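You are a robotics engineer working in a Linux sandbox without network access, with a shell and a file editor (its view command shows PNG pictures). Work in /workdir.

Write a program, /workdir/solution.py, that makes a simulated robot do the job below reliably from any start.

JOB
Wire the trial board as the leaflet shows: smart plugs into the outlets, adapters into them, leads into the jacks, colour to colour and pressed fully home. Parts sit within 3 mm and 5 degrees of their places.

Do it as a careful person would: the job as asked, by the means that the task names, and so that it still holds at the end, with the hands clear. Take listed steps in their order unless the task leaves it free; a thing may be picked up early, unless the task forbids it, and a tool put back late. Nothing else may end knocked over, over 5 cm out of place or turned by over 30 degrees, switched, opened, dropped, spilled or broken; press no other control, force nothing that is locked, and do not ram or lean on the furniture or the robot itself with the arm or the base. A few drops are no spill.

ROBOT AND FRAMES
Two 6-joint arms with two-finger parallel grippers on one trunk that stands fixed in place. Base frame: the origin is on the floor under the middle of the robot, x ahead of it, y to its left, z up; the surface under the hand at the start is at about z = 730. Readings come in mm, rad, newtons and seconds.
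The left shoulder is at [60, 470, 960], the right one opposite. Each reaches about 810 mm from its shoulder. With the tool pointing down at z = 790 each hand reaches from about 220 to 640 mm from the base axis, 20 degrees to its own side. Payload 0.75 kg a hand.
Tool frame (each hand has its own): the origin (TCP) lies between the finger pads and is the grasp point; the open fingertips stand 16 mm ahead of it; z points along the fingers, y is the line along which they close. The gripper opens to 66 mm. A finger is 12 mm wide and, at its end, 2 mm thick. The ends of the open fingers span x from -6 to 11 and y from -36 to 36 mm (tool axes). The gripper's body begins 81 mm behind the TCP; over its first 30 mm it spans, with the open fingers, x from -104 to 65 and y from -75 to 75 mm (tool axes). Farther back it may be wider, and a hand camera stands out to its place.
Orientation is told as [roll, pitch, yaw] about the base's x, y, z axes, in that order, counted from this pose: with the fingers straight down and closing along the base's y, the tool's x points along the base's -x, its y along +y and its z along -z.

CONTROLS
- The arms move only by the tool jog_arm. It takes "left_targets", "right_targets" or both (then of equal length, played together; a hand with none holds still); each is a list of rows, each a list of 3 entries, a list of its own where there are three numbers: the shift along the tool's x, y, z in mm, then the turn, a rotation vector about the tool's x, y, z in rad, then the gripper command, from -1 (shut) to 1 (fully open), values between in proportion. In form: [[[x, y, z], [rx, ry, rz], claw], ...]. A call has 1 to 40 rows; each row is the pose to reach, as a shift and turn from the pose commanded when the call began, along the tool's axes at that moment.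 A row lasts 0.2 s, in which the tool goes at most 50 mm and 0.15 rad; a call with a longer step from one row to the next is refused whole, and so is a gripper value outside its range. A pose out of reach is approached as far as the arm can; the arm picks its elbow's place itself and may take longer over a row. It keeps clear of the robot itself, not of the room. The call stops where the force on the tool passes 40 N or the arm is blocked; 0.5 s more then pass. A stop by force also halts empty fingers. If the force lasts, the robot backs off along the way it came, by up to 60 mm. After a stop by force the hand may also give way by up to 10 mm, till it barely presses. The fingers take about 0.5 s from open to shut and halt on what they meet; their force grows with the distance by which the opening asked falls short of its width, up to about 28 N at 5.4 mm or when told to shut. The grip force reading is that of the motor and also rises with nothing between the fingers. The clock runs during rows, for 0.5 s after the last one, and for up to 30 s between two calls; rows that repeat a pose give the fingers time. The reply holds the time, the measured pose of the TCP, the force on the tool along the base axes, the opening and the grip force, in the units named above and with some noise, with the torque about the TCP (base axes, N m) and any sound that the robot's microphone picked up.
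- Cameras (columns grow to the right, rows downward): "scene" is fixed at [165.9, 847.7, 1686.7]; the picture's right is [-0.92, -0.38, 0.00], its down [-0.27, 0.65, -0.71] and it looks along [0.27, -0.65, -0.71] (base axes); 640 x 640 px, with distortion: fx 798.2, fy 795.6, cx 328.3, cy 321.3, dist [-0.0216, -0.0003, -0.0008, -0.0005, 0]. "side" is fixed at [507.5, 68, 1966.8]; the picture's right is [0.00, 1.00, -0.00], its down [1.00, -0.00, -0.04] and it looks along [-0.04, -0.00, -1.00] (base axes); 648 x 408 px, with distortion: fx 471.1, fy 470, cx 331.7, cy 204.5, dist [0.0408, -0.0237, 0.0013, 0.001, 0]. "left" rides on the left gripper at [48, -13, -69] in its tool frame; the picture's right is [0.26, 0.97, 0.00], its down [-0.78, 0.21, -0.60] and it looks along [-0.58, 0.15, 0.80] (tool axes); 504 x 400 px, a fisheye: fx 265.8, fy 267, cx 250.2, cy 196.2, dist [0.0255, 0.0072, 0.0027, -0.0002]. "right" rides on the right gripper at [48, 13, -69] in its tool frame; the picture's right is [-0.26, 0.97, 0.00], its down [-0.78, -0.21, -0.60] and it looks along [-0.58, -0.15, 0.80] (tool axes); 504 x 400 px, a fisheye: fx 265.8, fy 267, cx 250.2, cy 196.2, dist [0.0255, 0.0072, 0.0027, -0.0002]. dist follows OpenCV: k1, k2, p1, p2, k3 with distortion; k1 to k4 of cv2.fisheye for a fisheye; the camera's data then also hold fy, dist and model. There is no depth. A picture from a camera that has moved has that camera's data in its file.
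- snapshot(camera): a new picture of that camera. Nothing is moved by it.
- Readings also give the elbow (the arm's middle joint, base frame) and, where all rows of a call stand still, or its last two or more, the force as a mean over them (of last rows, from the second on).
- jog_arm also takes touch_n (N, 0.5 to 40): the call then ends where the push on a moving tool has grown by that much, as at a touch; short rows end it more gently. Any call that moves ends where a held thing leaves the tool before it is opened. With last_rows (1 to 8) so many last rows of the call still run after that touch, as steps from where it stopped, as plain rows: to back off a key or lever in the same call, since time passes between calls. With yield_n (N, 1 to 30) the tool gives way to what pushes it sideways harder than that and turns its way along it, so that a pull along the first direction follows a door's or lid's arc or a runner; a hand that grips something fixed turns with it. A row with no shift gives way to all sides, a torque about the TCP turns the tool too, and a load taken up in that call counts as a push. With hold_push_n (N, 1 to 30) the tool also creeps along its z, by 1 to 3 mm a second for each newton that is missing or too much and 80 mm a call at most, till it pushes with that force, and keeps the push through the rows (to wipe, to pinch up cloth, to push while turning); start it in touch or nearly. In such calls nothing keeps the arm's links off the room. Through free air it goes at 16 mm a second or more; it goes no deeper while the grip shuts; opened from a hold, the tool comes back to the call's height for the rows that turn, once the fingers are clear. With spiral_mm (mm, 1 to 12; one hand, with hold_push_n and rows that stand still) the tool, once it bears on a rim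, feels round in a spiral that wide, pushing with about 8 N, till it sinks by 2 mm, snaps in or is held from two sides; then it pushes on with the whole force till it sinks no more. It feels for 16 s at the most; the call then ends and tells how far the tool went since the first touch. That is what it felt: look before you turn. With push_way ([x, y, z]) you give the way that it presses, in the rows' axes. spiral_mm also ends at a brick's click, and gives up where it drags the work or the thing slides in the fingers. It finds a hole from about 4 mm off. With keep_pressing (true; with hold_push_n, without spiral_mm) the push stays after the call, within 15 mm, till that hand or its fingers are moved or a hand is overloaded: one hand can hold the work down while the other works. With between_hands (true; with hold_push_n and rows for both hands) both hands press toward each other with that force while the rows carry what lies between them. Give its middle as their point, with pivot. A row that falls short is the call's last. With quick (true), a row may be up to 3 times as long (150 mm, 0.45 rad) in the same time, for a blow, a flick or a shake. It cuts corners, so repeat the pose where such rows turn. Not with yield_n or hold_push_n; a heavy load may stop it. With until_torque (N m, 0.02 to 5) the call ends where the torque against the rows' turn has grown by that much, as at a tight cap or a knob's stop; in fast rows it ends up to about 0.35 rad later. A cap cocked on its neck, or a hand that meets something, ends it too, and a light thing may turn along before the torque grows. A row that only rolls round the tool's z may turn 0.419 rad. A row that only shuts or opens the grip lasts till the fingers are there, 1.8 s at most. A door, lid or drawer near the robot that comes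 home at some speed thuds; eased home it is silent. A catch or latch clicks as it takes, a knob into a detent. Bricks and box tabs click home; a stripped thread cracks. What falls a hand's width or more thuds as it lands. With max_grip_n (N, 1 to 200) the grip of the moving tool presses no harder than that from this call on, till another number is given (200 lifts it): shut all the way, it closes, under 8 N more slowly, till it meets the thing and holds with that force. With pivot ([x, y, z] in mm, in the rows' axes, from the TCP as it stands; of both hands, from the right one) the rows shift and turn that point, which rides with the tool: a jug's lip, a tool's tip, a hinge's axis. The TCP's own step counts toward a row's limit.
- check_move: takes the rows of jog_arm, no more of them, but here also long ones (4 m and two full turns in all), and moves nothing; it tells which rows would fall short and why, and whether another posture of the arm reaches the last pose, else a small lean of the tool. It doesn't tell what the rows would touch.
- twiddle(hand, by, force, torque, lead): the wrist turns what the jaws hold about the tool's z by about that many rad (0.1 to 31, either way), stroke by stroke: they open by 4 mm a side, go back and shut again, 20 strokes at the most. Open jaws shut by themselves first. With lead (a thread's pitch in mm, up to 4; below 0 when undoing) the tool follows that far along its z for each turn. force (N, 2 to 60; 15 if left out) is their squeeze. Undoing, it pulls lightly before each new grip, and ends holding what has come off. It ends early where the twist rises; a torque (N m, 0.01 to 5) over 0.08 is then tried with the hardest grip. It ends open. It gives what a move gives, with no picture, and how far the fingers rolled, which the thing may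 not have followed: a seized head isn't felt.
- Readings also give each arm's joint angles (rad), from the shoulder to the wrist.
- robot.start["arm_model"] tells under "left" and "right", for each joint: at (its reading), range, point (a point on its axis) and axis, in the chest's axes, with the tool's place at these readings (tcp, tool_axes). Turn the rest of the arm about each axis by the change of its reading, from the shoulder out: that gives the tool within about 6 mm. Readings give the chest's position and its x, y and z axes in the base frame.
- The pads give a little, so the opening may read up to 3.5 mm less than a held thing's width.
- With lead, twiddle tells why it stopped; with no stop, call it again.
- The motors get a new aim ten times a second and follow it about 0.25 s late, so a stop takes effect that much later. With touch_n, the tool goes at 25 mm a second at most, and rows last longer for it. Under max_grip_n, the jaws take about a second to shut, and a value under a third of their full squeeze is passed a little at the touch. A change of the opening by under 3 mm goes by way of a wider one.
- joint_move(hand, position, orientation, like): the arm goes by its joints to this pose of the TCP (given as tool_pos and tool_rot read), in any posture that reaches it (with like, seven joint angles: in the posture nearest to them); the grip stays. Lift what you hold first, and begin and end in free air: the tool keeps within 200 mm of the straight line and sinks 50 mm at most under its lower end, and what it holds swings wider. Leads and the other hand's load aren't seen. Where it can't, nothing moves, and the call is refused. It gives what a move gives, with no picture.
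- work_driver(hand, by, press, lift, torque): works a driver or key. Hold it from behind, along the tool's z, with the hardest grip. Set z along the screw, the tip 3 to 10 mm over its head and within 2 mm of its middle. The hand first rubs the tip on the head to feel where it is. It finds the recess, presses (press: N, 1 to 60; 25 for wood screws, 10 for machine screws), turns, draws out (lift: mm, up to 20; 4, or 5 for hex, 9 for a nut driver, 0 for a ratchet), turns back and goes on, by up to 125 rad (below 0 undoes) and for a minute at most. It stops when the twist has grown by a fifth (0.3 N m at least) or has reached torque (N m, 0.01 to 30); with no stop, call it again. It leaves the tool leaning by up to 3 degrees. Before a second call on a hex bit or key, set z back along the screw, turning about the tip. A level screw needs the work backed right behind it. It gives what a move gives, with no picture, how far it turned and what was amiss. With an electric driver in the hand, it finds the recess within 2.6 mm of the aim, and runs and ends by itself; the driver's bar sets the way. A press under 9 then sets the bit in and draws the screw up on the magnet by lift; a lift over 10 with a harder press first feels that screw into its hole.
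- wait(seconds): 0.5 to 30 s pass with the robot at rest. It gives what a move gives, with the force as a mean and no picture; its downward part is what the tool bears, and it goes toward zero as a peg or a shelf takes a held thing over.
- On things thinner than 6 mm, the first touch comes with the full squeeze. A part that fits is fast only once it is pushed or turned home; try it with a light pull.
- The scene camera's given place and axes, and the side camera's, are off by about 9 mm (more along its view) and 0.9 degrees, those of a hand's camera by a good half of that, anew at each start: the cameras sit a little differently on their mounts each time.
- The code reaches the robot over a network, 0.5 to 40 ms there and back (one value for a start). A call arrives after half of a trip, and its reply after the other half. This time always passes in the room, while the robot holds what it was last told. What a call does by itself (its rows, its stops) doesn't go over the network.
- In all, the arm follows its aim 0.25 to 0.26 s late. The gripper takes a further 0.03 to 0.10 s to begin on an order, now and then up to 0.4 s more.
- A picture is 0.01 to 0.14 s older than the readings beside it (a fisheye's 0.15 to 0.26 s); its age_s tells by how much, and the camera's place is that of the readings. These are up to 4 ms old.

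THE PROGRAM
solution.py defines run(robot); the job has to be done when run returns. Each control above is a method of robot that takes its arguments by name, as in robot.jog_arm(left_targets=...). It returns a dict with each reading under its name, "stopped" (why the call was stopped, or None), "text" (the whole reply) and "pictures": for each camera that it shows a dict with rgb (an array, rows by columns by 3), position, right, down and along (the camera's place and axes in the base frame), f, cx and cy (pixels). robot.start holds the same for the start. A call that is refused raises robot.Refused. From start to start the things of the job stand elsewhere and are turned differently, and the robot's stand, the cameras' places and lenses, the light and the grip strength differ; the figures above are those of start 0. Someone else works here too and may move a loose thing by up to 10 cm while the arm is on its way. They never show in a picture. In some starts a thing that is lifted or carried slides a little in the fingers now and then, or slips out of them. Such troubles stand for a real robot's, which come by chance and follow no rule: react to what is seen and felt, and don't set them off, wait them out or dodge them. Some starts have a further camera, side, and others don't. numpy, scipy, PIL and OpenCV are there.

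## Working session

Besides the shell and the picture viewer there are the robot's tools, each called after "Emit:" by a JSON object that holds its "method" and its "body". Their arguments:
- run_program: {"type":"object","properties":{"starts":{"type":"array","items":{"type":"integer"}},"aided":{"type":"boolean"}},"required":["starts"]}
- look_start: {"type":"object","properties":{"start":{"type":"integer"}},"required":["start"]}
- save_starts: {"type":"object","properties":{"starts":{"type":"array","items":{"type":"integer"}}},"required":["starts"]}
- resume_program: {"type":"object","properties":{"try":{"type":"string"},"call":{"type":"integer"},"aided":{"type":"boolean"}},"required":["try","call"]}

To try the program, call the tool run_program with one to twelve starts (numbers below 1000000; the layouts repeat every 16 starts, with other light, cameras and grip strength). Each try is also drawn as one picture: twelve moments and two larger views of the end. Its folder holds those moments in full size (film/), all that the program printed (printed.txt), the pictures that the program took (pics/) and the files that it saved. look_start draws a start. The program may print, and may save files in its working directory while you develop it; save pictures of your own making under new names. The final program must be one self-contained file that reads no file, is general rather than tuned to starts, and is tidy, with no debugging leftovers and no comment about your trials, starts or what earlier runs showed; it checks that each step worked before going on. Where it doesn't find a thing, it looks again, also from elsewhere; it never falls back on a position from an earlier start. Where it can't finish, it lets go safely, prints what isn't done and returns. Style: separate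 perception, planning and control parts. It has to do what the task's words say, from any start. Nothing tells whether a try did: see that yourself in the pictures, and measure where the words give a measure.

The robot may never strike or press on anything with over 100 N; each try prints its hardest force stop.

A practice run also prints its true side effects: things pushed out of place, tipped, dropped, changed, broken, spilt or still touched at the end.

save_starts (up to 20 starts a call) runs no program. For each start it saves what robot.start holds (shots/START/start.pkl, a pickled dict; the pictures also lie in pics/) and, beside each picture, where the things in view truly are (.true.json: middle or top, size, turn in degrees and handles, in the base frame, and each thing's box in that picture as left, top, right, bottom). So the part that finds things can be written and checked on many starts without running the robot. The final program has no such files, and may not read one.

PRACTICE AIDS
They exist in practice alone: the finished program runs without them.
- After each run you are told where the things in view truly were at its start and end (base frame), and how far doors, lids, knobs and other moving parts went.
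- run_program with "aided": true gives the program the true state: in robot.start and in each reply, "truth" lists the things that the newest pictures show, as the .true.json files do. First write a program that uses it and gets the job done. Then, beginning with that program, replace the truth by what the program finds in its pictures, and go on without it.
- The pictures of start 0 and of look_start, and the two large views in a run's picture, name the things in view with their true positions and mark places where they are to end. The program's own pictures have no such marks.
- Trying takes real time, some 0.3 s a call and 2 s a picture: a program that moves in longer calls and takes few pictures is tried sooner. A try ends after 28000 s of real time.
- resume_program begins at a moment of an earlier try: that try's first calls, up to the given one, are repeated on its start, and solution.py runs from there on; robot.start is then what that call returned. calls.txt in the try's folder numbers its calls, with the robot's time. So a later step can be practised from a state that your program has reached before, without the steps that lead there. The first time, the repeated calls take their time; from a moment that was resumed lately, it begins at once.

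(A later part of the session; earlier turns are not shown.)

```bash
cd /workdir; cat src/d_*.py src/f_*.py
```

```text
# =============================================================================
# Perception: matching shapes to pictures
# =============================================================================

UNKNOWN = MATERIALS.index("table")
LOOK_SPREAD = np.array([0.42, 0.09, 0.09])
USUAL_GLARE = 0.35  # pixels by which a bright face seems to reach into a black one


def look_features(rgb):
    """Log brightness and two chromas of colours that are given relative to the table's grey."""
    total = rgb.sum(-1) + 0.15
    return np.stack([np.log(total / 3.15), (rgb[..., 0] - rgb[..., 1]) / total,
                     (rgb[..., 2] - (rgb[..., 0] + rgb[..., 1]) / 2) / total], -1)


class Photo:
    """A picture with its colours scaled so that the table reads (1, 1, 1)."""

    def __init__(self, picture, glare=USUAL_GLARE):
        self.lens = Lens(picture)
        self.glare = glare
        rgb = np.asarray(picture["rgb"], np.float32)
        some = cv2.blur(rgb, (5, 5))[::4, ::4].reshape(-1, 3)
        level = some.mean(1)
        plain = (some.max(1) - some.min(1) < 0.22 * level) & (level > 0.5 * np.percentile(level, 85))
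        grey = np.median(some[plain], 0) if plain.sum() > 50 else np.full(3, np.median(level))
        self.grey = np.maximum(grey, 10)
        self.ceiling = 255 / self.grey
        self.rgb = cv2.GaussianBlur(rgb / self.grey, (0, 0), 0.6)
        self.hidden = np.zeros(rgb.shape[:2], bool)
        self._evidence = None

    def evidence(self):
        """For each material and pixel, from -1 to 1: how much the pixel speaks for that material."""
        if self._evidence is None:
            def ramp(value, low, high):
                return np.clip((value - low) / (high - low), 0, 1)

            r, g, b = np.moveaxis(self.rgb, -1, 0)
            top = self.rgb.max(-1) + 0.06
            level = self.rgb.mean(-1)
            shares = {"red": ramp((r - np.maximum(g, b)) / top, 0.3, 0.45),
                      "green": ramp((g - np.maximum(r, b)) / top, 0.12, 0.26),
                      "blue": ramp((b - np.maximum(r, g)) / top, 0.15, 0.28)}
            coloured = np.max(list(shares.values()), 0)
            warm = ramp((r - b) / top, 0.08, 0.2) * (1 - coloured)
            plain = 1 - np.maximum(coloured, warm)
            maps = {colour: 2 * share - 1 for colour, share in shares.items()}
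            bright = np.maximum(ramp(level, 1.08, 1.25), 0.4 * ramp(level / self.ceiling.mean(), 0.95, 0.99))
            maps["white"] = 0.5 * (plain * (ramp(level, 0.3, 0.55) + bright) - 1)
            maps["black"] = 0.5 * (2 * (1 - coloured) * (1 - 0.5 * warm) * ramp(level, 0.5, 0.3) - 1)
            maps["hole"] = 2 * ramp(level, 0.7, 0.3) - 1
            maps["wood"] = 0.2 * (2 * warm * ramp(level, 0.25, 0.4) - 1)
            maps["brown"] = 0.3 * (2 * warm * ramp(level, 0.85, 0.65) - 1)
            self._evidence = np.zeros((len(MATERIALS),) + level.shape, np.float32)
            for name, value in maps.items():
                self._evidence[MATERIALS.index(name)] = value * ~self.hidden
        return self._evidence

    def covered(self, camera, bodies):
        """The pixels that these bodies cover, with a little to spare."""
        rays = self.lens.coarse_rays()
        depth = cast_scene(bodies, camera[:3, 3], rays.reshape(-1, 3) @ camera[:3, :3].T)[0]
        covered = cv2.dilate(np.isfinite(depth).reshape(rays.shape[:2]).astype(np.uint8), np.ones((3, 3)))
        return cv2.resize(covered, self.hidden.shape[::-1], interpolation=cv2.INTER_NEAREST) > 0

    def hide(self, camera, bodies):
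        """Marks the pixels that these bodies cover as telling nothing."""
        self.hidden |= self.covered(camera, bodies)
        self._evidence = None

    def sample(self, pixels):
        pixels = np.asarray(pixels, np.float32)
        flat = pixels.reshape(len(pixels), -1, 2)
        colours = cv2.remap(self.rgb, flat[..., 0], flat[..., 1], cv2.INTER_CUBIC, borderMode=cv2.BORDER_REPLICATE)
        return np.maximum(colours, 0).reshape(pixels.shape[:-1] + (3,))

    def expected(self, material, upward):
        shade = 0.68 + 0.32 * np.clip(upward, -0.5, 1)
        return look_features(np.minimum(LOOK_TABLE[material] * shade[..., None], self.ceiling))


def cast_scene(bodies, origin, rays):
    """First hit of each ray among (shape, pose) bodies: distance, body, solid, material, normal's z."""
    count = len(rays)
    depth, body, solid = np.full(count, np.inf), np.full(count, -1), np.zeros(count, int)
    material, upward = np.full(count, UNKNOWN), np.ones(count)
    for index, (shape, T) in enumerate(bodies):
        d, s, n = shape.cast(apply(inv(T), origin), rays @ T[:3, :3])
        hit = d < depth
        depth[hit], body[hit], solid[hit] = d[hit], index, s[hit]
        material[hit], upward[hit] = shape.materials[s[hit]], n[hit] @ T[2, :3]
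    return depth, body, solid, material, upward


class Outline:
    """The edge points of one body that a picture should show, with the looks on either side of them."""

    def __init__(self, photo, camera, bodies, index):
        shape, T = bodies[index]
        self.photo = photo
        lens = photo.lens
        view = inv(camera) @ T
        points = apply(view, shape.edge_points)
        steps = shape.edge_steps @ view[:3, :3].T
        pixels = lens.project(points)
        length = norm(lens.project(points + steps) - pixels)
        stride = np.clip(np.floor(2.0 / np.maximum(length, 1e-3)), 1, 4)
        keep = np.flatnonzero(lens.contains(pixels, 5) & (points[:, 2] > 0.3 * norm(points))
                              & (length > 0.1) & (np.arange(len(points)) % stride == 0))
        ray = unit(points[keep])
        across = unit(np.cross(steps[keep], ray)) / lens.focal[0]
        offsets = np.array([-2.2, -0.4, 0.4, 2.2])
        rays = unit(ray + offsets[:, None, None] * across).reshape(-1, 3) @ camera[:3, :3].T
        depth, body, solid, material, upward = (a.reshape(4, -1) for a in cast_scene(bodies, camera[:3, 3], rays))
        looks = photo.expected(material, upward)
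        own = (body[1:3] == index) & (solid[1:3] == shape.edge_owner[keep])
        in_sight = own.any(0) & (depth[1:3].max(0) > 0.995 * norm(points[keep]) - 0.5)
        contrast = norm((looks[2] - looks[1]) / LOOK_SPREAD)
        crowding = np.maximum(norm((looks[0] - looks[1]) / LOOK_SPREAD), norm((looks[3] - looks[2]) / LOOK_SPREAD))
        finger = material == MATERIALS.index("finger")
        masked = finger.any(0) & (shape.materials[0] != MATERIALS.index("finger"))
        good = in_sight & (contrast > 0.55) & (crowding < 0.6 * contrast) & ~masked
        keep = keep[good]
        self.points, self.steps = shape.edge_points[keep], shape.edge_steps[keep]
        self.sample_index = keep
        self.looks = looks[1:3, good]
        self.known = material[1:3, good] != UNKNOWN
        self.materials = material[1:3, good]
        self.upward = upward[1:3, good]
        crease = (material[1] == material[2])[good]
        self.weight = np.minimum(length[keep] * stride[keep] / 3, 1) * np.where(crease, 0.25, 1)
        self.weight *= np.clip(contrast[good] / 2, 0.3, 1)

    def __len__(self):
        return len(self.points)

    def search(self, view, reach):
        """Scores each place across each edge, up to 'reach' pixels off, as being that edge."""
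        lens = self.photo.lens
        pixels = lens.project(apply(view, self.points))
        along = unit(lens.project(apply(view, self.points + 0.01 * self.steps)) - pixels)
        self.origin, self.normal = pixels, np.column_stack([along[:, 1], -along[:, 0]])
        offsets = np.arange(-reach - 2, reach + 2.01, 0.5)
        places = pixels[:, None] + offsets[:, None] * self.normal[:, None]
        colours = (self.photo.sample(places - 0.7 * along[:, None]) + self.photo.sample(places + 0.7 * along[:, None])) / 2
        slope = norm(colours[:, 5:-3] - colours[:, 3:-5])
        sides = look_features(colours[:, :-8]), look_features(colours[:, 8:])
        score = np.ones_like(slope)
        dimming = np.minimum(*(wanted[:, :1] - seen[..., 0] for seen, wanted in zip(sides, self.looks)))
        shadow = (0.7 * np.clip(dimming, 0, 1) * self.known.all(0)[:, None])[..., None] * (1, 0, 0)
        for seen, wanted, known in zip(sides, self.looks, self.known):
            tint = wanted[:, None] * (0, 1, 1)
            paling = np.clip(dot(wanted[:, None] - seen, tint) / (dot(tint, tint) + 1e-6), -0.2, 0.4)
            misfit = (((seen + shadow + paling[..., None] * tint - wanted[:, None]) / LOOK_SPREAD) ** 2).sum(-1)
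            score *= np.maximum(1 / (1 + misfit / 6) ** 2, np.where(known, 0.0, 0.4)[:, None])
        change = (sides[1] - sides[0]) / LOOK_SPREAD
        wanted = ((self.looks[1] - self.looks[0]) / LOOK_SPREAD)[:, None]
        agreement = (change * unit(wanted)).sum(-1)
        score *= np.clip(agreement / np.clip(0.4 * norm(wanted), 0.3, 2.0), 0, 1)
        before, here, after = slope[:, :-2], slope[:, 1:-1], slope[:, 2:]
        peak = (here >= before) & (here > after) & lens.contains(places[:, 5:-5], 2)
        levels = colours[:, 1:-9].mean(-1), colours[:, 9:-1].mean(-1)
        self.brightening = (levels[1] - levels[0]) / (levels[1] + levels[0] + 0.05)
        summit = np.clip(0.25 * (after - before) / np.maximum(2 * here - before - after, 1e-6), -0.25, 0.25)
        self.offsets = offsets[5:-5] + summit + self.photo.glare * self.brightening
        self.scores = score[:, 1:-1] * peak * np.clip(here / np.maximum(slope.max(1, keepdims=True), 1e-6) * 3, 0, 1)

    def linearise(self, view):
        """How far each edge has moved across itself since the search, and its change with the body's twist."""
        lens = self.photo.lens
        points = apply(view, self.points)
        pixels = lens.project(points)
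        moved = ((pixels - self.origin) * self.normal).sum(1)
        pull = np.column_stack([((lens.project(points + 0.01 * axis) - pixels) * self.normal).sum(1) / 0.01
                                for axis in view[:3, :3].T])
        return moved, np.column_stack([pull, np.cross(self.points, pull)])

    def match(self, moved, width):
        """Soft choice of the edge found near each expected one: the gap to it and the trust in it."""
        gaps = self.offsets - moved[:, None]
        trust = self.scores / (1 + (gaps / width) ** 2) ** 2
        self.best = np.arange(len(gaps)), trust.argmax(1)
        return gaps[self.best], trust[self.best]


def support(photo, camera, shape, poses, only=None):
    """For many poses of a shape, or of only one material of it: the evidence and the area, in pixels."""
    points, normals, areas, materials = shape.skin()
    if only is not None:
        areas = areas * (materials == MATERIALS.index(only))
    evidence, lens = photo.evidence(), photo.lens
    scores, sizes = [], []
    for first in range(0, len(poses), 500):
        views = (inv(camera) @ poses[first:first + 500]).astype(np.float32)
        turned = views[:, :3, :3].transpose(0, 2, 1)
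        places = points.astype(np.float32) @ turned + views[:, None, :3, 3]
        facing = -((normals.astype(np.float32) @ turned) * places).sum(-1)
        pixels = lens.project(places)
        inside = lens.contains(pixels) & (places[..., 2] > 0)
        size = np.maximum(facing, 0) * inside * areas * lens.focal[0] ** 2 / np.maximum(norm(places), 20) ** 3
        u, v = np.moveaxis(np.rint(np.where(inside[..., None], pixels, 0)).astype(int), -1, 0)
        scores.append((size * evidence[materials, v, u]).sum(1))
        sizes.append((size * ~photo.hidden[v, u]).sum(1))
    return np.concatenate(scores), np.concatenate(sizes)


def twist_poses(twists):
    poses = np.tile(np.eye(4), (len(twists), 1, 1))
    poses[:, :3, :3], poses[:, :3, 3] = Rotation.from_rotvec(twists[:, 3:]).as_matrix(), twists[:, :3]
    return poses


def spread(shifts, turns):
    """Covariance of a twist, from its deviations in mm and degrees."""
    return np.diag(np.r_[np.broadcast_to(shifts, 3), np.broadcast_to(turns, 3) * DEG] ** 2)


def adjoint(T):
    """Carries a twist from the axes of T to the axes that T is given in."""
    A = np.zeros((6, 6))
    A[:3, :3] = A[3:, 3:] = T[:3, :3]
    A[:3, 3:] = np.cross(T[:3, 3], T[:3, :3].T).T
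    return A


def carry_spread(covariance, source, target):
    """Covariance of a twist in the axes of 'source', restated in the axes of 'target'."""
    A = adjoint(inv(target) @ source)
    return A @ covariance @ A.T


def coarse_fit(photo, camera, shape, guess, covariance, draws=600, rounds=6):
    """Random search around a guess for the pose with the most evidence."""
    random = np.random.default_rng(2)
    root = np.linalg.cholesky(covariance + 1e-12 * np.eye(6))
    mean, scatter = np.zeros(6), 1.5 * np.eye(6)
    for _ in range(rounds):
        draw = mean + random.standard_normal((draws, 6)) @ np.linalg.cholesky(scatter).T
        score, size = support(photo, camera, shape, guess @ twist_poses(draw @ root.T))
        best = draw[np.argsort(0.004 * size.mean() * (draw ** 2).sum(1) - score)[:max(12, draws // 25)]]
        mean, scatter = best.mean(0), np.cov(best.T) + 0.08 * scatter
    return guess @ twist_pose(root @ mean)


class Fit:
    """Pose of one body that puts its edges on those of a picture, given a guess and its covariance."""

    EDGE_ERROR = 0.8

    def __init__(self, photo, camera, bodies, index, covariance, start=None, reaches=(9, 4, 3)):
        shape, guess = bodies[index]
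        bodies = list(bodies)
        prior = np.linalg.inv(covariance)
        T = guess if start is None else start
        self.quality, self.count, self.information = 0.0, 0.0, np.zeros((6, 6))
        for reach in reaches:
            bodies[index] = (shape, T)
            self.outline = outline = Outline(photo, camera, bodies, index)
            if len(outline) < 8:
                break
            outline.search(inv(camera) @ T, reach)
            for width in np.array([0.6, 0.45, 0.3, 0.25]) * reach:
                moved, slopes = outline.linearise(inv(camera) @ T)
                gaps, trust = outline.match(moved, width)
                weight = outline.weight * trust / self.EDGE_ERROR ** 2
                self.information = slopes.T @ (weight[:, None] * slopes)
                pull = slopes.T @ (weight * gaps) - prior @ pose_twist(inv(guess) @ T)
                T = T @ twist_pose(np.linalg.solve(self.information + prior, pull))
            trust = outline.match(outline.linearise(inv(camera) @ T)[0], 2.0)[1]
            self.count = outline.weight.sum()
            self.quality = (outline.weight * np.minimum(trust / 0.3, 1)).sum() / self.count
        self.pose, self.view = T, inv(camera) @ T
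        self.covariance = np.linalg.inv(self.information + prior)
        offset = pose_twist(inv(guess) @ T)
        self.surprise = offset @ prior @ offset

    def glare(self):
        """The camera's glare that would fit this picture best, and the weight of that estimate."""
        outline = self.outline
        moved, slopes = outline.linearise(self.view)
        gaps, trust = outline.match(moved, 1.0)
        slopes = np.column_stack([slopes, -outline.brightening[outline.best]])
        weight = outline.weight * trust / self.EDGE_ERROR ** 2
        covariance = np.linalg.inv(slopes.T @ (weight[:, None] * slopes) + 1e-3 * np.eye(7))
        return outline.photo.glare + covariance[6] @ slopes.T @ (weight * gaps), 1 / covariance[6, 6]


class View:
    """A hand camera's picture, with the poses of the camera and of the fingers that stand in it."""

    def __init__(self, eye, picture, gap):
        self.hand = eye.hand
        self.photo = Photo(picture, eye.glare)
        self.angles = eye.model.linkage.solve(told_camera_pose(picture) @ inv(eye.told_mount))
        self.model, self.mount = eye.model, eye.mount
        self.finger_shape = fingers_shape(int(round(np.clip(gap, 0, 66))))
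        self.place()
        self.photo.hide(self.camera, [self.fingers])

    def place(self):
        """Works the poses out from the arm's model as it is now."""
        self.tool = self.model.tool(self.angles)
        self.camera = self.tool @ self.mount
        self.fingers = (self.finger_shape, self.tool)


class Eye:
    """A hand camera. Its place on the hand is measured from where it sees the open fingers."""

    def __init__(self, robot, hand, model):
        self.robot, self.hand, self.model = robot, hand, model
        self.told_mount = inv(read_tool_pose(robot.start, hand)) @ told_camera_pose(robot.start["pictures"][hand])
        self.mount, self.mount_count = self.told_mount, 0.0
        self.glare, self.glare_weight = USUAL_GLARE, 25.0

    def snapshot(self):
        return self.robot.snapshot(camera=self.hand)["pictures"][self.hand]

    def look(self, gap):
        return View(self, self.snapshot(), gap)

    def measure_mount(self, picture):
        guess = inv(self.told_mount)
        fit = Fit(Photo(picture, self.glare), np.eye(4), [(fingers_shape(66), guess)], 0,
                  carry_spread(spread(5, 0.6), np.eye(4), guess), reaches=(30, 15, 6, 3))
        if fit.quality > 0.6:
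            count = fit.count * fit.quality ** 8
            self.mount_count += count
            self.mount = blend(self.mount, inv(fit.pose), count / self.mount_count)

    def measure_glare(self, fit):
        glare, weight = fit.glare()
        self.glare_weight += weight
        self.glare += (np.clip(glare, -0.2, 1.2) - self.glare) * weight / self.glare_weight
```

```bash
cd /workdir; cat src/e_*.py src/g_*.py
```

```text
# =============================================================================
# Perception: where the hands truly are
# =============================================================================

HANDS = ("left", "right")


class Linkage:
    """Kinematics of one arm, from the robot's own description; works on one posture or on many.

    The angles are those of waist, shoulder, elbow, forearm roll, wrist bend and wrist roll.
    """

    def __init__(self, start, hand):
        model = start["arm_model"][hand]
        joints = [i for i, (low, high) in enumerate(model["range"]) if high > low]
        chest = np.asarray(start["chest position"], float)
        points = np.asarray(model["point"], float)[joints] + chest
        tool_axes = Rotation.from_matrix(np.array(model["tool_axes"], float).T).as_matrix()
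        tool = pose(tool_axes, np.asarray(model["tcp"], float) + chest)
        self.shoulder = points[1]
        self.upper_arm, self.forearm = norm(points[2] - points[1]), norm(points[4] - points[2])
        self.hand_length = norm(tool[:3, 3] - points[4])
        home = self.solve(tool)
        signs = np.sign(dot(self.chain(home)[2], np.asarray(model["axis"], float)[joints]))
        travel = (np.asarray(model["range"], float) - np.asarray(model["at"], float)[:, None])[joints]
        self.limits = np.sort(home[:, None] + signs[:, None] * travel).T

    def chain(self, angles):
        """Tool pose, and each joint's point and axis."""
        waist, lean, elbow, roll, bend, spin = (angles[..., i, None] for i in range(6))
        out, side = np.cos(waist) * EX + np.sin(waist) * EY, np.cos(waist) * EY - np.sin(waist) * EX
        fore = np.sin(lean + elbow) * out + np.cos(lean + elbow) * EZ
        hinge = np.cos(roll) * side + np.sin(roll) * np.cross(fore, side)
        z = np.cos(bend) * fore + np.sin(bend) * np.cross(hinge, fore)
        y = np.cos(spin) * hinge + np.sin(spin) * np.cross(z, hinge)
        shoulder = self.shoulder + 0 * out
        elbow_point = shoulder + self.upper_arm * (np.sin(lean) * out + np.cos(lean) * EZ)
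        wrist = elbow_point + self.forearm * fore
        T = np.zeros(angles.shape[:-1] + (4, 4))
        T[..., :3, :] = np.stack([np.cross(y, z), y, z, wrist + self.hand_length * z], -1)
        T[..., 3, 3] = 1
        return (T, np.stack([shoulder, shoulder, elbow_point, wrist, wrist, wrist], -2),
                np.stack([EZ + 0 * out, side, side, fore, hinge, z], -2))

    def forward(self, angles):
        return self.chain(angles)[0]

    def jacobian(self, angles):
        """The tool's twist, in its own axes, for a turn of each joint."""
        T, points, axes = self.chain(angles)
        return np.hstack([np.cross(axes, T[:3, 3] - points) @ T[:3, :3], axes @ T[:3, :3]]).T

    def to_wrist(self, T):
        return T[..., :3, 3] - self.hand_length * T[..., :3, 2] - self.shoulder

    def spare_reach(self, T):
        return self.upper_arm + self.forearm - norm(self.to_wrist(T))

    def solve(self, T):
        """Angles for a pose; for one out of reach, those of the stretched arm."""
        a, b, wrist = self.upper_arm, self.forearm, self.to_wrist(T)
        distance = np.clip(norm(wrist), 50, a + b)
        waist = np.arctan2(wrist[..., 1], wrist[..., 0])
        lean = (np.arctan2(norm(wrist[..., :2]), wrist[..., 2])
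                - np.arccos(np.clip((a * a + distance ** 2 - b * b) / (2 * a * distance), -1, 1)))
        elbow = np.arccos(np.clip((distance ** 2 - a * a - b * b) / (2 * a * b), -1, 1))
        angles = np.stack([waist, lean, elbow] + [0 * waist] * 3, -1)
        axes = self.chain(angles)[2]
        side, fore, y, z = axes[..., 1, :], axes[..., 3, :], T[..., :3, 1], T[..., :3, 2]
        roll = np.arctan2(dot(z, side), dot(z, np.cross(side, fore)))
        hinge = np.cos(roll)[..., None] * side + np.sin(roll)[..., None] * np.cross(fore, side)
        angles[..., 3], angles[..., 4] = roll, np.arccos(np.clip(dot(z, fore), -1, 1))
        angles[..., 5] = np.arctan2(dot(y, np.cross(z, hinge)), dot(y, hinge))
        return angles

    def loads(self, angles):
        """Rough torque (N m) of the arm's own weight on each joint."""
        T, points, axes = self.chain(angles)
        elbow, wrist = points[..., 2, :], points[..., 4, :]
        torque = 0
        for joints, middle in ((2, (self.shoulder + elbow) / 2), (3, (elbow + wrist) / 2),
                               (6, 0.6 * wrist + 0.4 * T[..., :3, 3])):
            torque += dot(np.cross(middle[..., None, :] - points, -0.008 * EZ), axes) * (np.arange(6) < joints)
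        return torque


class ArmModel:
    """Turns read angles into the true pose of the tool: joint offsets, sag under load and a tool offset."""

    DOUBT = np.r_[np.array([1.5, 1.5, 2, 2, 2, 3]) * DEG, 1e-6, 0.003, 0.004, 0.01, 0.01, 1e-6, 2, 2, 2, np.full(3, 0.7 * DEG)]

    def __init__(self, start, hand):
        self.linkage = Linkage(start, hand)
        self.errors = np.zeros(len(self.DOUBT))

    def bent(self, angles):
        return angles + self.errors[:6] + self.errors[6:12] * self.linkage.loads(angles)

    def tool(self, angles):
        return self.linkage.forward(self.bent(angles)) @ twist_pose(self.errors[12:])

    def angles(self, tool):
        true = self.linkage.solve(tool @ inv(twist_pose(self.errors[12:])))
        rough = true - self.errors[:6]
        return rough - self.errors[6:12] * self.linkage.loads(rough)

    def slopes(self, angles):
        """The tool's twist for a change of each error."""
        jacobian = self.linkage.jacobian(self.bent(angles))
        return np.hstack([jacobian, jacobian * self.linkage.loads(angles), np.eye(6)])


class Calibration:
    """Both arms' errors and the board's place on the table, from all sightings of the board."""

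    UNMODELLED = spread(0.6, 0.2)
    SIZE = len(ArmModel.DOUBT)
    PLANAR = [0, 1, 5]

    def __init__(self, start):
        self.arms = {hand: ArmModel(start, hand) for hand in HANDS}
        self.board = None
        self.sightings = []
        self.prior = 1 / np.r_[ArmModel.DOUBT, ArmModel.DOUBT, 200, 200, 1] ** 2
        self.covariance = np.diag(1 / self.prior)

    def block(self, hand):
        first = HANDS.index(hand) * self.SIZE
        return slice(first, first + self.SIZE)

    def slopes(self, hand, angles, tool):
        """Change of the board's pose as this tool should see it, for each unknown."""
        slopes = np.zeros((6, len(self.prior)))
        slopes[:, self.block(hand)] = -adjoint(inv(self.board) @ tool) @ self.arms[hand].slopes(angles)
        slopes[:, -3:] = np.eye(6)[:, self.PLANAR]
        return slopes

    def tool_doubt(self, hand, angles):
        slopes, block = self.arms[hand].slopes(angles), self.block(hand)
        return slopes @ self.covariance[block, block] @ slopes.T + self.UNMODELLED

    def board_doubt(self, hand, angles):
        tool = self.arms[hand].tool(angles)
        slopes = self.slopes(hand, angles, tool)
        return slopes @ self.covariance @ slopes.T + carry_spread(self.UNMODELLED, tool, self.board)

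    def add(self, hand, angles, seen, covariance):
        """Takes in the board's pose as seen from the tool at these angles."""
        if self.board is None:
            T = self.arms[hand].tool(angles) @ seen
            self.board = shift(T[0, 3], T[1, 3], TABLE_Z) @ turn(EZ, heading(T))
        weight = np.linalg.inv(covariance + carry_spread(self.UNMODELLED, np.eye(4), seen))
        self.sightings = self.sightings[:16] + self.sightings[16:][-24:] + [(hand, angles, seen, weight)]
        for _ in range(3 if len(self.sightings) < 12 else 1):
            self.improve()

    def improve(self):
        values = np.r_[self.arms["left"].errors, self.arms["right"].errors, 0, 0, 0]
        normal, pull = np.diag(self.prior), -self.prior * values
        for hand, angles, seen, weight in self.sightings:
            tool = self.arms[hand].tool(angles)
            miss, slopes = pose_twist(inv(self.board) @ tool @ seen), self.slopes(hand, angles, tool)
            weight = weight * min(1.0, 5 / np.sqrt(miss @ weight @ miss + 1e-9))
            normal += slopes.T @ weight @ slopes
            pull += slopes.T @ weight @ miss
        self.covariance = np.linalg.inv(normal)
        step = self.covariance @ pull
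        for hand in HANDS:
            self.arms[hand].errors += step[self.block(hand)]
        self.board = self.board @ shift(*step[-3:-1]) @ turn(EZ, step[-1])


# =============================================================================
# Perception: the things on the table
# =============================================================================

class Part:
    """One plug: where it was last seen, how well, and how far it has got."""

    def __init__(self, kind, colour):
        self.kind, self.colour = kind, colour
        self.name = "%s %s" % (colour, kind.name)
        self.shape = kind.shapes[colour]
        self.pose = None
        self.merit = 0.0
        self.holder = None
        self.held = self.plugged = self.snapped = self.seated = False
        self.lie = np.eye(4)

    @property
    def sure(self):
        return self.merit >= (12 if self.kind is BARREL_PLUG else 22)

    @property
    def standing(self):
        return self.holder is not None and separation(self.holder, self.pose)[0] < 5

    def socket(self):
        """Its seated pose in the board's axes."""
        if self.kind is BARREL_PLUG:
            return JACKS[self.colour]
        return OUTLETS[self.colour] @ shift(z=SMART_PLUG.case[1, 2] if self.kind is ADAPTER else 0)


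def flat_doubt(T, sideways, yaw, height=3.0, tilt=2.0):
    """Covariance, in its own axes, of a thing that may have slid and turned on a level face."""
    return carry_spread(spread((sideways, sideways, height), (tilt, tilt, yaw)), pose(None, T[:3, 3]), T)


class Obstacles:
    """The table and the boxes on it."""

    def __init__(self, world, without=None, leads=False):
        boxes = [(np.eye(4), PLINTH)] + [(world.board, box) for box in BOARD_BOXES]
        for part in world.parts:
            place = world.place_of(part)
            if part.holder is not None:
                boxes.append((part.holder, np.array([part.kind.holder.low, part.kind.holder.high])))
            if part is not without and place is not None:
                boxes.append((place, part.kind.bulk))
                if leads and part.plugged and part.kind is ADAPTER:
                    boxes.append((place, HANGING_LEAD))
        self.boxes = [(inv(T @ shift(*box.mean(0))), (box[1] - box[0]) / 2) for T, box in boxes]

    def clearance(self, poses, points, table=True):
        """For each pose: the least distance of the points that ride with it from any obstacle."""
        places = (points @ np.swapaxes(poses[:, :3, :3], 1, 2) + poses[:, None, :3, 3]).astype(np.float32)
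        least = places[..., 2].min(1) - TABLE_Z if table else np.full(len(poses), np.inf)
        for T, half in self.boxes:
            beyond = np.abs(places @ T[:3, :3].T.astype(np.float32) + T[:3, 3].astype(np.float32)) - half.astype(np.float32)
            least = np.minimum(least, np.maximum(np.maximum(beyond[..., 0], beyond[..., 1]), beyond[..., 2]).min(1))
        return least

    def lower(self, poses, points, way):
        """The poses moved along a way till their points bear on something."""
        poses = poses.copy()
        for _ in range(10):
            poses[:, :3, 3] += (self.clearance(poses, points)[:, None] + 1) * way
        return poses


class World:
    """What is known about the board and the parts, and how a view adds to it."""

    WORKSPACE = np.array([[190, -680], [880, 680]])

    def __init__(self, start):
        self.calibration = Calibration(start)
        self.parts = [Part(kind, colour) for kind in KINDS for colour in COLOURS]

    @property
    def board(self):
        return self.calibration.board

    def part(self, kind, colour):
        return self.parts[3 * KINDS.index(kind) + COLOURS.index(colour)]

    def place_of(self, part):
        return None if part.held else self.board @ part.socket() @ part.lie if part.plugged else part.pose

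    def bodies(self, without=(), board=True):
        """Shapes and poses of all that is known to be where it was seen."""
        bodies = [(BOARD, self.board)] if board and self.board is not None else []
        bodies += [(p.shape, self.place_of(p)) for p in self.parts if p not in without and p.merit and not p.held]
        return bodies + [(p.kind.holder, p.holder) for p in self.parts if p.holder is not None and p.merit]

    # ---- things whose place is roughly known ------------------------------------

    def guess_board(self, view):
        grid = np.array([shift(x, y, TABLE_Z) @ turn(EZ, yaw * DEG) for x in range(380, 661, 20)
                         for y in range(-160, 221, 25) for yaw in range(-30, 31, 10)])
        return grid[support(view.photo, view.camera, BOARD, grid)[0].argmax()]

    def sight_board(self, view, extra=(), strained=False):
        """Fits the board in a view and, unless the arm is under strain, refines the calibration with it."""
        if self.board is None:
            guess = self.guess_board(view)
            doubt = flat_doubt(guess, 15, 5) + carry_spread(self.calibration.tool_doubt(view.hand, view.angles), view.tool, guess)
        else:
            guess, doubt = self.board, 2 * self.calibration.board_doubt(view.hand, view.angles)
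            doubt = doubt + strained * carry_spread(spread(2.5, 1), view.tool, guess)
        if support(view.photo, view.camera, BOARD, guess[None])[1][0] < 2500:
            return None
        bodies = [(BOARD, guess), view.fingers, *extra] + self.bodies(board=False)
        fit = Fit(view.photo, view.camera, bodies, 0, doubt) if np.trace(doubt[:3, :3]) < 60 else None
        if not fit or fit.quality < 0.85:
            start = coarse_fit(view.photo, view.camera, BOARD, guess, doubt)
            wider = Fit(view.photo, view.camera, bodies, 0, doubt, start)
            fit = wider if not fit or wider.quality > fit.quality else fit
        if fit.quality < 0.65 or fit.count < 40 or fit.surprise > 40:
            return None
        if not strained:
            self.calibration.add(view.hand, view.angles, view.mount @ fit.view,
                                 np.linalg.inv(fit.information + np.linalg.inv(spread(30, 10))))
            view.place()
        return fit

    def fit_part(self, view, part, guess, doubt, coarse=False, standing=False, reaches=(9, 4, 3)):
        """Fits a part's edges; the fit's support tells whether the colour is right, its merit how telling it is."""
        start = coarse_fit(view.photo, view.camera, part.shape, guess, doubt, 300, 5) if coarse else guess
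        others = [view.fingers] + self.bodies([part]) + ([(part.kind.holder, start)] if standing else [])
        fit = Fit(view.photo, view.camera, [(part.shape, guess)] + others, 0, doubt, start, reaches)
        score, size = support(view.photo, view.camera, part.shape, fit.pose[None], part.colour)
        slack = 10 + 0.15 * support(view.photo, view.camera, part.shape, fit.pose[None])[1][0]
        fit.support = (score[0] + 0.4 * slack) / (size[0] + slack)
        fit.merit = fit.count * (fit.quality - 0.5) * np.clip(fit.support / 0.3, 0, 1)
        return fit

    def refit(self, view, part, guess, doubt, standing=False):
        """Fits a part near a guess, looking farther and farther; None where it isn't there."""
        best = self.fit_part(view, part, guess, doubt, False, standing)
        for scale, enough in ((1, 0.88), (6, 0.72)):
            if best.quality < enough:
                best = max(best, self.fit_part(view, part, guess, scale * doubt, True, standing), key=lambda fit: fit.merit)
        return best if best.quality > 0.62 and best.support > 0 and best.count > 12 else None

    def measure(self, view, part, sideways, yaw):
        """Brings the pose of a lying part up to date."""
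        standing = part.standing
        fit = self.refit(view, part, part.pose, flat_doubt(part.pose, sideways, yaw, 4, 2), standing)
        if not fit:
            part.merit = 0.0
            raise Trouble("the %s is not where it was" % part.name)
        part.pose, part.merit = fit.pose, max(fit.merit, 30)
        if standing:
            part.holder = fit.pose

    def measure_grasp(self, view, part, grasp):
        """The tool's pose in the axes of the part that it holds."""
        guess = view.tool @ inv(grasp)
        fit = self.refit(view, part, guess, carry_spread(spread((3, 1, 3), (1.5, 5, 1.5)), view.tool @ shift(*part.kind.pad), guess))
        if not fit:
            raise Trouble("the %s is not to be seen in the hand" % part.name)
        return inv(fit.pose) @ view.tool

    def measure_socket(self, view, part, extra=(), strained=False):
        fit = self.sight_board(view, extra, strained)
        if not fit:
            raise Trouble("the board is not to be seen")
        return view.camera @ fit.view @ part.socket()

    def measure_lie(self, view, part):
        """Brings the pose of a plugged part in its socket up to date."""
        socket = self.measure_socket(view, part)
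        fit = self.refit(view, part, socket @ part.lie, spread(1 + 2 * np.abs(part.kind.way), 1.5))
        if fit:
            part.pose, part.lie = fit.pose, inv(socket) @ fit.pose
        if not fit or not part.kind.entered(part.lie):
            part.plugged = part.snapped = part.seated = False
            part.merit = 0.0
            raise Trouble("the %s is not in its socket" % part.name)

    # ---- things whose place is unknown ------------------------------------------

    def blobs(self, view, colour, without):
        """Ray and solid angle of each patch of a colour that no known thing accounts for."""
        known = view.photo.covered(view.camera, [body for body in self.bodies(without) if len(body[0].edge_points)])
        mask = ((view.photo.evidence()[MATERIALS.index(colour)] > 0.2) & ~known).astype(np.uint8)
        count, labels = cv2.connectedComponents(cv2.dilate(mask, np.ones((7, 7))))
        found = []
        for label in range(1, count):
            pixels = np.argwhere((labels == label) & (mask > 0))[:, ::-1]
            if len(pixels) >= 20:
                ray = view.camera[:3, :3] @ view.photo.lens.rays(pixels.mean(0))
                if ray[2] < -0.3:
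                    found.append((ray, len(pixels) / view.photo.lens.focal[0] ** 2))
        return found

    def guesses(self, view, part, poses, ray, size, fallen):
        """Moves the poses so that the part's colour comes on a patch; returns the likely ones, best first."""
        points, normals, areas, materials = part.shape.skin()
        own = materials == MATERIALS.index(part.colour)
        shown = np.maximum(-(ray @ poses[:, :3, :3]) @ normals[own].T, 0) * areas[own] + 1e-6
        offset = (poses[:, :3, :3] @ (shown @ points[own] / shown.sum(1)[:, None])[..., None])[..., 0]
        height = np.full(len(poses), TABLE_Z + 130) if fallen else offset[:, 2] + poses[:, 2, 3]
        poses = poses.copy()
        poses[:, :3, 3] = view.camera[:3, 3] + ((height - view.camera[2, 3]) / ray[2])[:, None] * ray - offset
        if fallen:
            poses = Obstacles(self, part).lower(poses, part.kind.outline, ray)
        share = size * norm(poses[:, :3, 3] + offset - view.camera[:3, 3]) ** 2 / shown.sum(1)
        inside = ((poses[:, :2, 3] > self.WORKSPACE[0]) & (poses[:, :2, 3] < self.WORKSPACE[1])).all(1)
        poses = poses[inside & (share > 0.25) & (share < 2.5)]
        score = support(view.photo, view.camera, part.shape, poses)[0] if len(poses) else np.zeros(0)
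        return poses[np.argsort(-score)[:(score > 0).sum()]]

    def explain(self, view, part, ray, size, anyhow):
        """Fits of a part to a patch, each with whether it stands in its holder."""
        kind = part.kind
        families = [(kind.usual_poses, False, 3)]
        if anyhow:
            families += [(kind.lying_poses, True, 7), (kind.leaning_poses, True, 5)]
        finds = []
        for poses, fallen, count in families:
            tried, standing = [], bool(kind.holder) and not fallen
            for guess in self.guesses(view, part, poses, ray, size, fallen)[:300]:
                if len(tried) < count and all(separation(guess, other)[1] > 40 * DEG for other in tried):
                    tried.append(guess)
                    doubt = flat_doubt(guess, 6, 10, 4, 10 if poses is kind.leaning_poses else 2)
                    finds.append((self.fit_part(view, part, guess, doubt, True, standing, (5, 3, 3)), part, standing))
            if any(fit.quality > 0.9 and fit.merit > 12 for fit, _, _ in finds):
                break
        return finds

    def search(self, view, parts, anyhow=None):
        """Looks all over a view for these parts and keeps the best finds; one of them may lie anyhow."""
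        for colour in COLOURS:
            wanted = [part for part in parts if part.colour == colour]
            for ray, size in self.blobs(view, colour, parts) if wanted else []:
                finds = [find for part in wanted for find in self.explain(view, part, ray, size, part is anyhow)]
                if finds:
                    fit, part, standing = max(finds, key=lambda find: find[0].merit)
                    if fit.quality > 0.68 and fit.support > 0.15 and fit.merit > max(part.merit, 4):
                        part.pose, part.merit = part.kind.righted(fit.pose), fit.merit
                        part.holder = fit.pose if standing else part.holder
```

```bash
cd /workdir; cat src/k_*.py src/l_*.py
```

```text
# =============================================================================
# Control: one soft arm, in the angles of its own readings
# =============================================================================

class Arm:
    """Friction makes each joint trail its command by an amount that depends on the way it last went.

    The commands lead by that amount; what is still missing is learnt as a trim.
    """

    ROW_SHIFT, ROW_TURN = 45.0, 0.14
    RUN_UP = np.array([0.004, 0.012, 0.012, 0.006, 0.006, 0.006])
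    STIFFNESS = np.array([260.0, 260.0, 210.0, 40.0, 40.0, 20.0])  # N m / rad

    def __init__(self, robot, hand, linkage):
        self.robot, self.hand, self.linkage = robot, hand, linkage
        self.claw = 1.0
        self.snaps = 0
        self.trim = np.zeros((2, 6))
        self.way = np.ones(6, int)
        self.take(robot.start)
        self.aim = self.angles
        self.command = self.pose

    def take(self, reply):
        hand = self.hand
        self.pose = read_tool_pose(reply, hand)
        self.angles = self.linkage.solve(self.pose)
        self.posture = list(reply[hand + "_joint angles"])
        self.force = np.array(reply[hand + "_force"], float)
        self.gap = reply[hand + "_finger_gap"]
        self.snaps += any("heard" in line and ("snap" in line or "click" in line) for line in reply["text"].splitlines())

    def lead(self, angles, way):
        """Command minus reading of each joint while it goes down (way 0) or up (way 1)."""
        stretch = norm(self.linkage.to_wrist(self.linkage.forward(angles))[:2]) / 500
        usual = np.array([[-0.002, -0.046 * stretch, -0.014, -0.003, -0.002, -0.002],
                          [0.002, -0.006 * stretch, 0.002, 0.001, 0.002, 0.002]])
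        return (usual + self.trim)[way, np.arange(6)]

    def rebase(self):
        """Makes the commanded pose known; the hand has to be in free air."""
        goal = self.linkage.forward(self.angles + self.lead(self.angles, self.way))
        orientation = Rotation.from_matrix(goal[:3, :3] @ TOOL_DOWN).as_euler("xyz")
        try:
            self.take(self.robot.joint_move(hand=self.hand, position=goal[:3, 3].tolist(),
                                            orientation=orientation.tolist(), like=self.posture))
            self.command, self.aim = goal, self.angles
        except self.robot.Refused:
            pass

    def send(self, commands):
        """Plays commanded poses; raises Blocked where the robot stops or falls short."""
        rows, last = [], self.command
        for command in commands:
            distance, angle = separation(last, command)
            count = int(max(distance / self.ROW_SHIFT, angle / self.ROW_TURN)) + 1
            rows += [blend(last, command, (i + 1) / count) for i in range(count)]
            last = command
        for first in range(0, len(rows), 40):
            batch = rows[first:first + 40]
            twists = [pose_twist(inv(self.command) @ row) for row in batch]
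            targets = [[t[:3].tolist(), t[3:].tolist(), self.claw] for t in twists]
            reply = self.robot.jog_arm(**{self.hand + "_targets": targets})
            self.take(reply)
            self.command = batch[-1]
            if reply["stopped"] or "out of reach" in reply["text"]:
                self.command, self.aim = self.pose, self.angles
                raise Blocked(reply["stopped"] or "the %s arm fell short" % self.hand)

    def commands(self, path, pace):
        """Commanded poses that take the joints through the path, about 'pace' mm to a row."""
        commands, last = [], self.aim
        for goal in path:
            distance, angle = separation(self.linkage.forward(last), self.linkage.forward(goal))
            count = int(max(distance / pace, max(angle, np.abs(goal - last).max()) / min(0.12, pace / 200))) + 1
            self.way = np.where(np.abs(goal - last) > 0.001, goal > last, self.way).astype(int)
            for angles in np.linspace(last, goal, count + 1)[1:]:
                commands.append(self.linkage.forward(angles + self.lead(angles, self.way)))
            last = goal
        self.aim = last
        return commands

    def move(self, path, pace=35.0):
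        commands = self.commands(path, pace)
        self.send(commands + commands[-1:])

    def home_in(self, before, goal, within, tries=4):
        """Comes to the goal from the side of 'before', again and again, till the reading is right there."""
        run_up = np.where(goal >= before, 1, -1) * np.maximum(np.abs(goal - before), self.RUN_UP)
        for _ in range(tries):
            commands = self.commands([goal - run_up], 15) + self.commands([goal], 5)
            self.send(commands + commands[-1:])
            self.trim[self.way, np.arange(6)] += np.clip(goal - self.angles, -0.02, 0.02)
            self.trim = np.clip(self.trim, -0.04, 0.04)
            distance, angle = separation(self.pose, self.linkage.forward(goal))
            if distance + 40 * angle < within:
                break

    def press(self, force):
        """Leads the joints beyond the aim by what it takes to push with this force (base axes) and no other."""
        push = self.linkage.forward(self.aim)[:3, :3].T @ force
        torques = 1e-3 * push @ self.linkage.jacobian(self.aim)[:3]
        command = self.linkage.forward(self.aim + self.lead(self.aim, self.way) + torques / self.STIFFNESS)
        count = int(separation(self.command, command)[0] / 3) + 1
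        self.send([blend(self.command, command, min((i + 1) / count, 1)) for i in range(count + 1)])

    def open_to(self, gap):
        """Sets the opening for the moves to come."""
        self.claw = float(np.clip(gap / 33 - 1, -1, 1))

    def grip(self, gap):
        self.open_to(gap)
        self.send([self.command] * 3)


class Hand:
    """An arm with its camera and its load, moved by true poses of the tool."""

    def __init__(self, robot, name, world):
        self.name, self.world = name, world
        self.side = 1 if name == "left" else -1
        self.model = world.calibration.arms[name]
        self.arm = Arm(robot, name, self.model.linkage)
        self.eye = Eye(robot, name, self.model)
        self.load = None
        self.grasp = np.eye(4)
        self.width = 0.0

    @property
    def tool(self):
        return self.model.tool(self.arm.angles)

    @property
    def gripping(self):
        return abs(self.arm.gap - self.width) < 4.5

    def look(self):
        return self.eye.look(self.arm.gap)

    def angles_for(self, tool):
        if self.model.linkage.spare_reach(tool) < 1.5:
            raise Trouble("a pose is out of the %s arm's reach" % self.name)
        return self.model.angles(tool)

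    def travel(self, tool, pace=35.0):
        """Goes to a pose by a path that keeps clear of all that is known."""
        points = hand_points(max(self.arm.gap, 33 * (self.arm.claw + 1)))
        if self.load:
            points = np.r_[points, apply(inv(self.grasp), self.load.kind.outline)]
        path = [self.angles_for(tool)]
        if self.world.board is not None:
            path = route(self.model, Obstacles(self.world, leads=True), points, self.arm.aim, path[0])
        self.arm.move(path, pace)

    def glide(self, tool, pace=8.0):
        """Goes to a pose on a straight line."""
        start = self.model.tool(self.arm.aim)
        count = int(separation(start, tool)[0] / 20) + 1
        self.arm.move([self.angles_for(blend(start, tool, (i + 1) / count)) for i in range(count)], pace)

    def slide(self, step, pace=8.0):
        """Goes on from its aim by a step along the base axes."""
        self.glide(moved_by(self.model.tool(self.arm.aim), step), pace)

    def home_in(self, before, tool, within, tries):
        self.arm.home_in(self.angles_for(before), self.angles_for(tool), within, tries)

    def press(self, tool, force):
        self.arm.aim = self.angles_for(tool)
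        self.arm.press(force)

    def take(self, part, width):
        self.arm.grip(0)
        self.load, self.grasp, self.width, part.held = part, inv(part.pose) @ self.tool, width, True

    def let_go(self):
        """Opens the fingers and draws them back."""
        part, self.load = self.load, None
        part.pose, part.held = self.tool @ inv(self.grasp), False
        self.arm.grip(max(self.width, self.arm.gap) + SPARE_OPENING)
        self.glide(self.model.tool(self.arm.aim) @ shift(z=-APPROACH))

    def park(self):
        parked = looking_pose((330, 430 * self.side, 970), 0)
        if separation(self.tool, parked)[0] > 30:
            self.travel(parked, 42.0)
```

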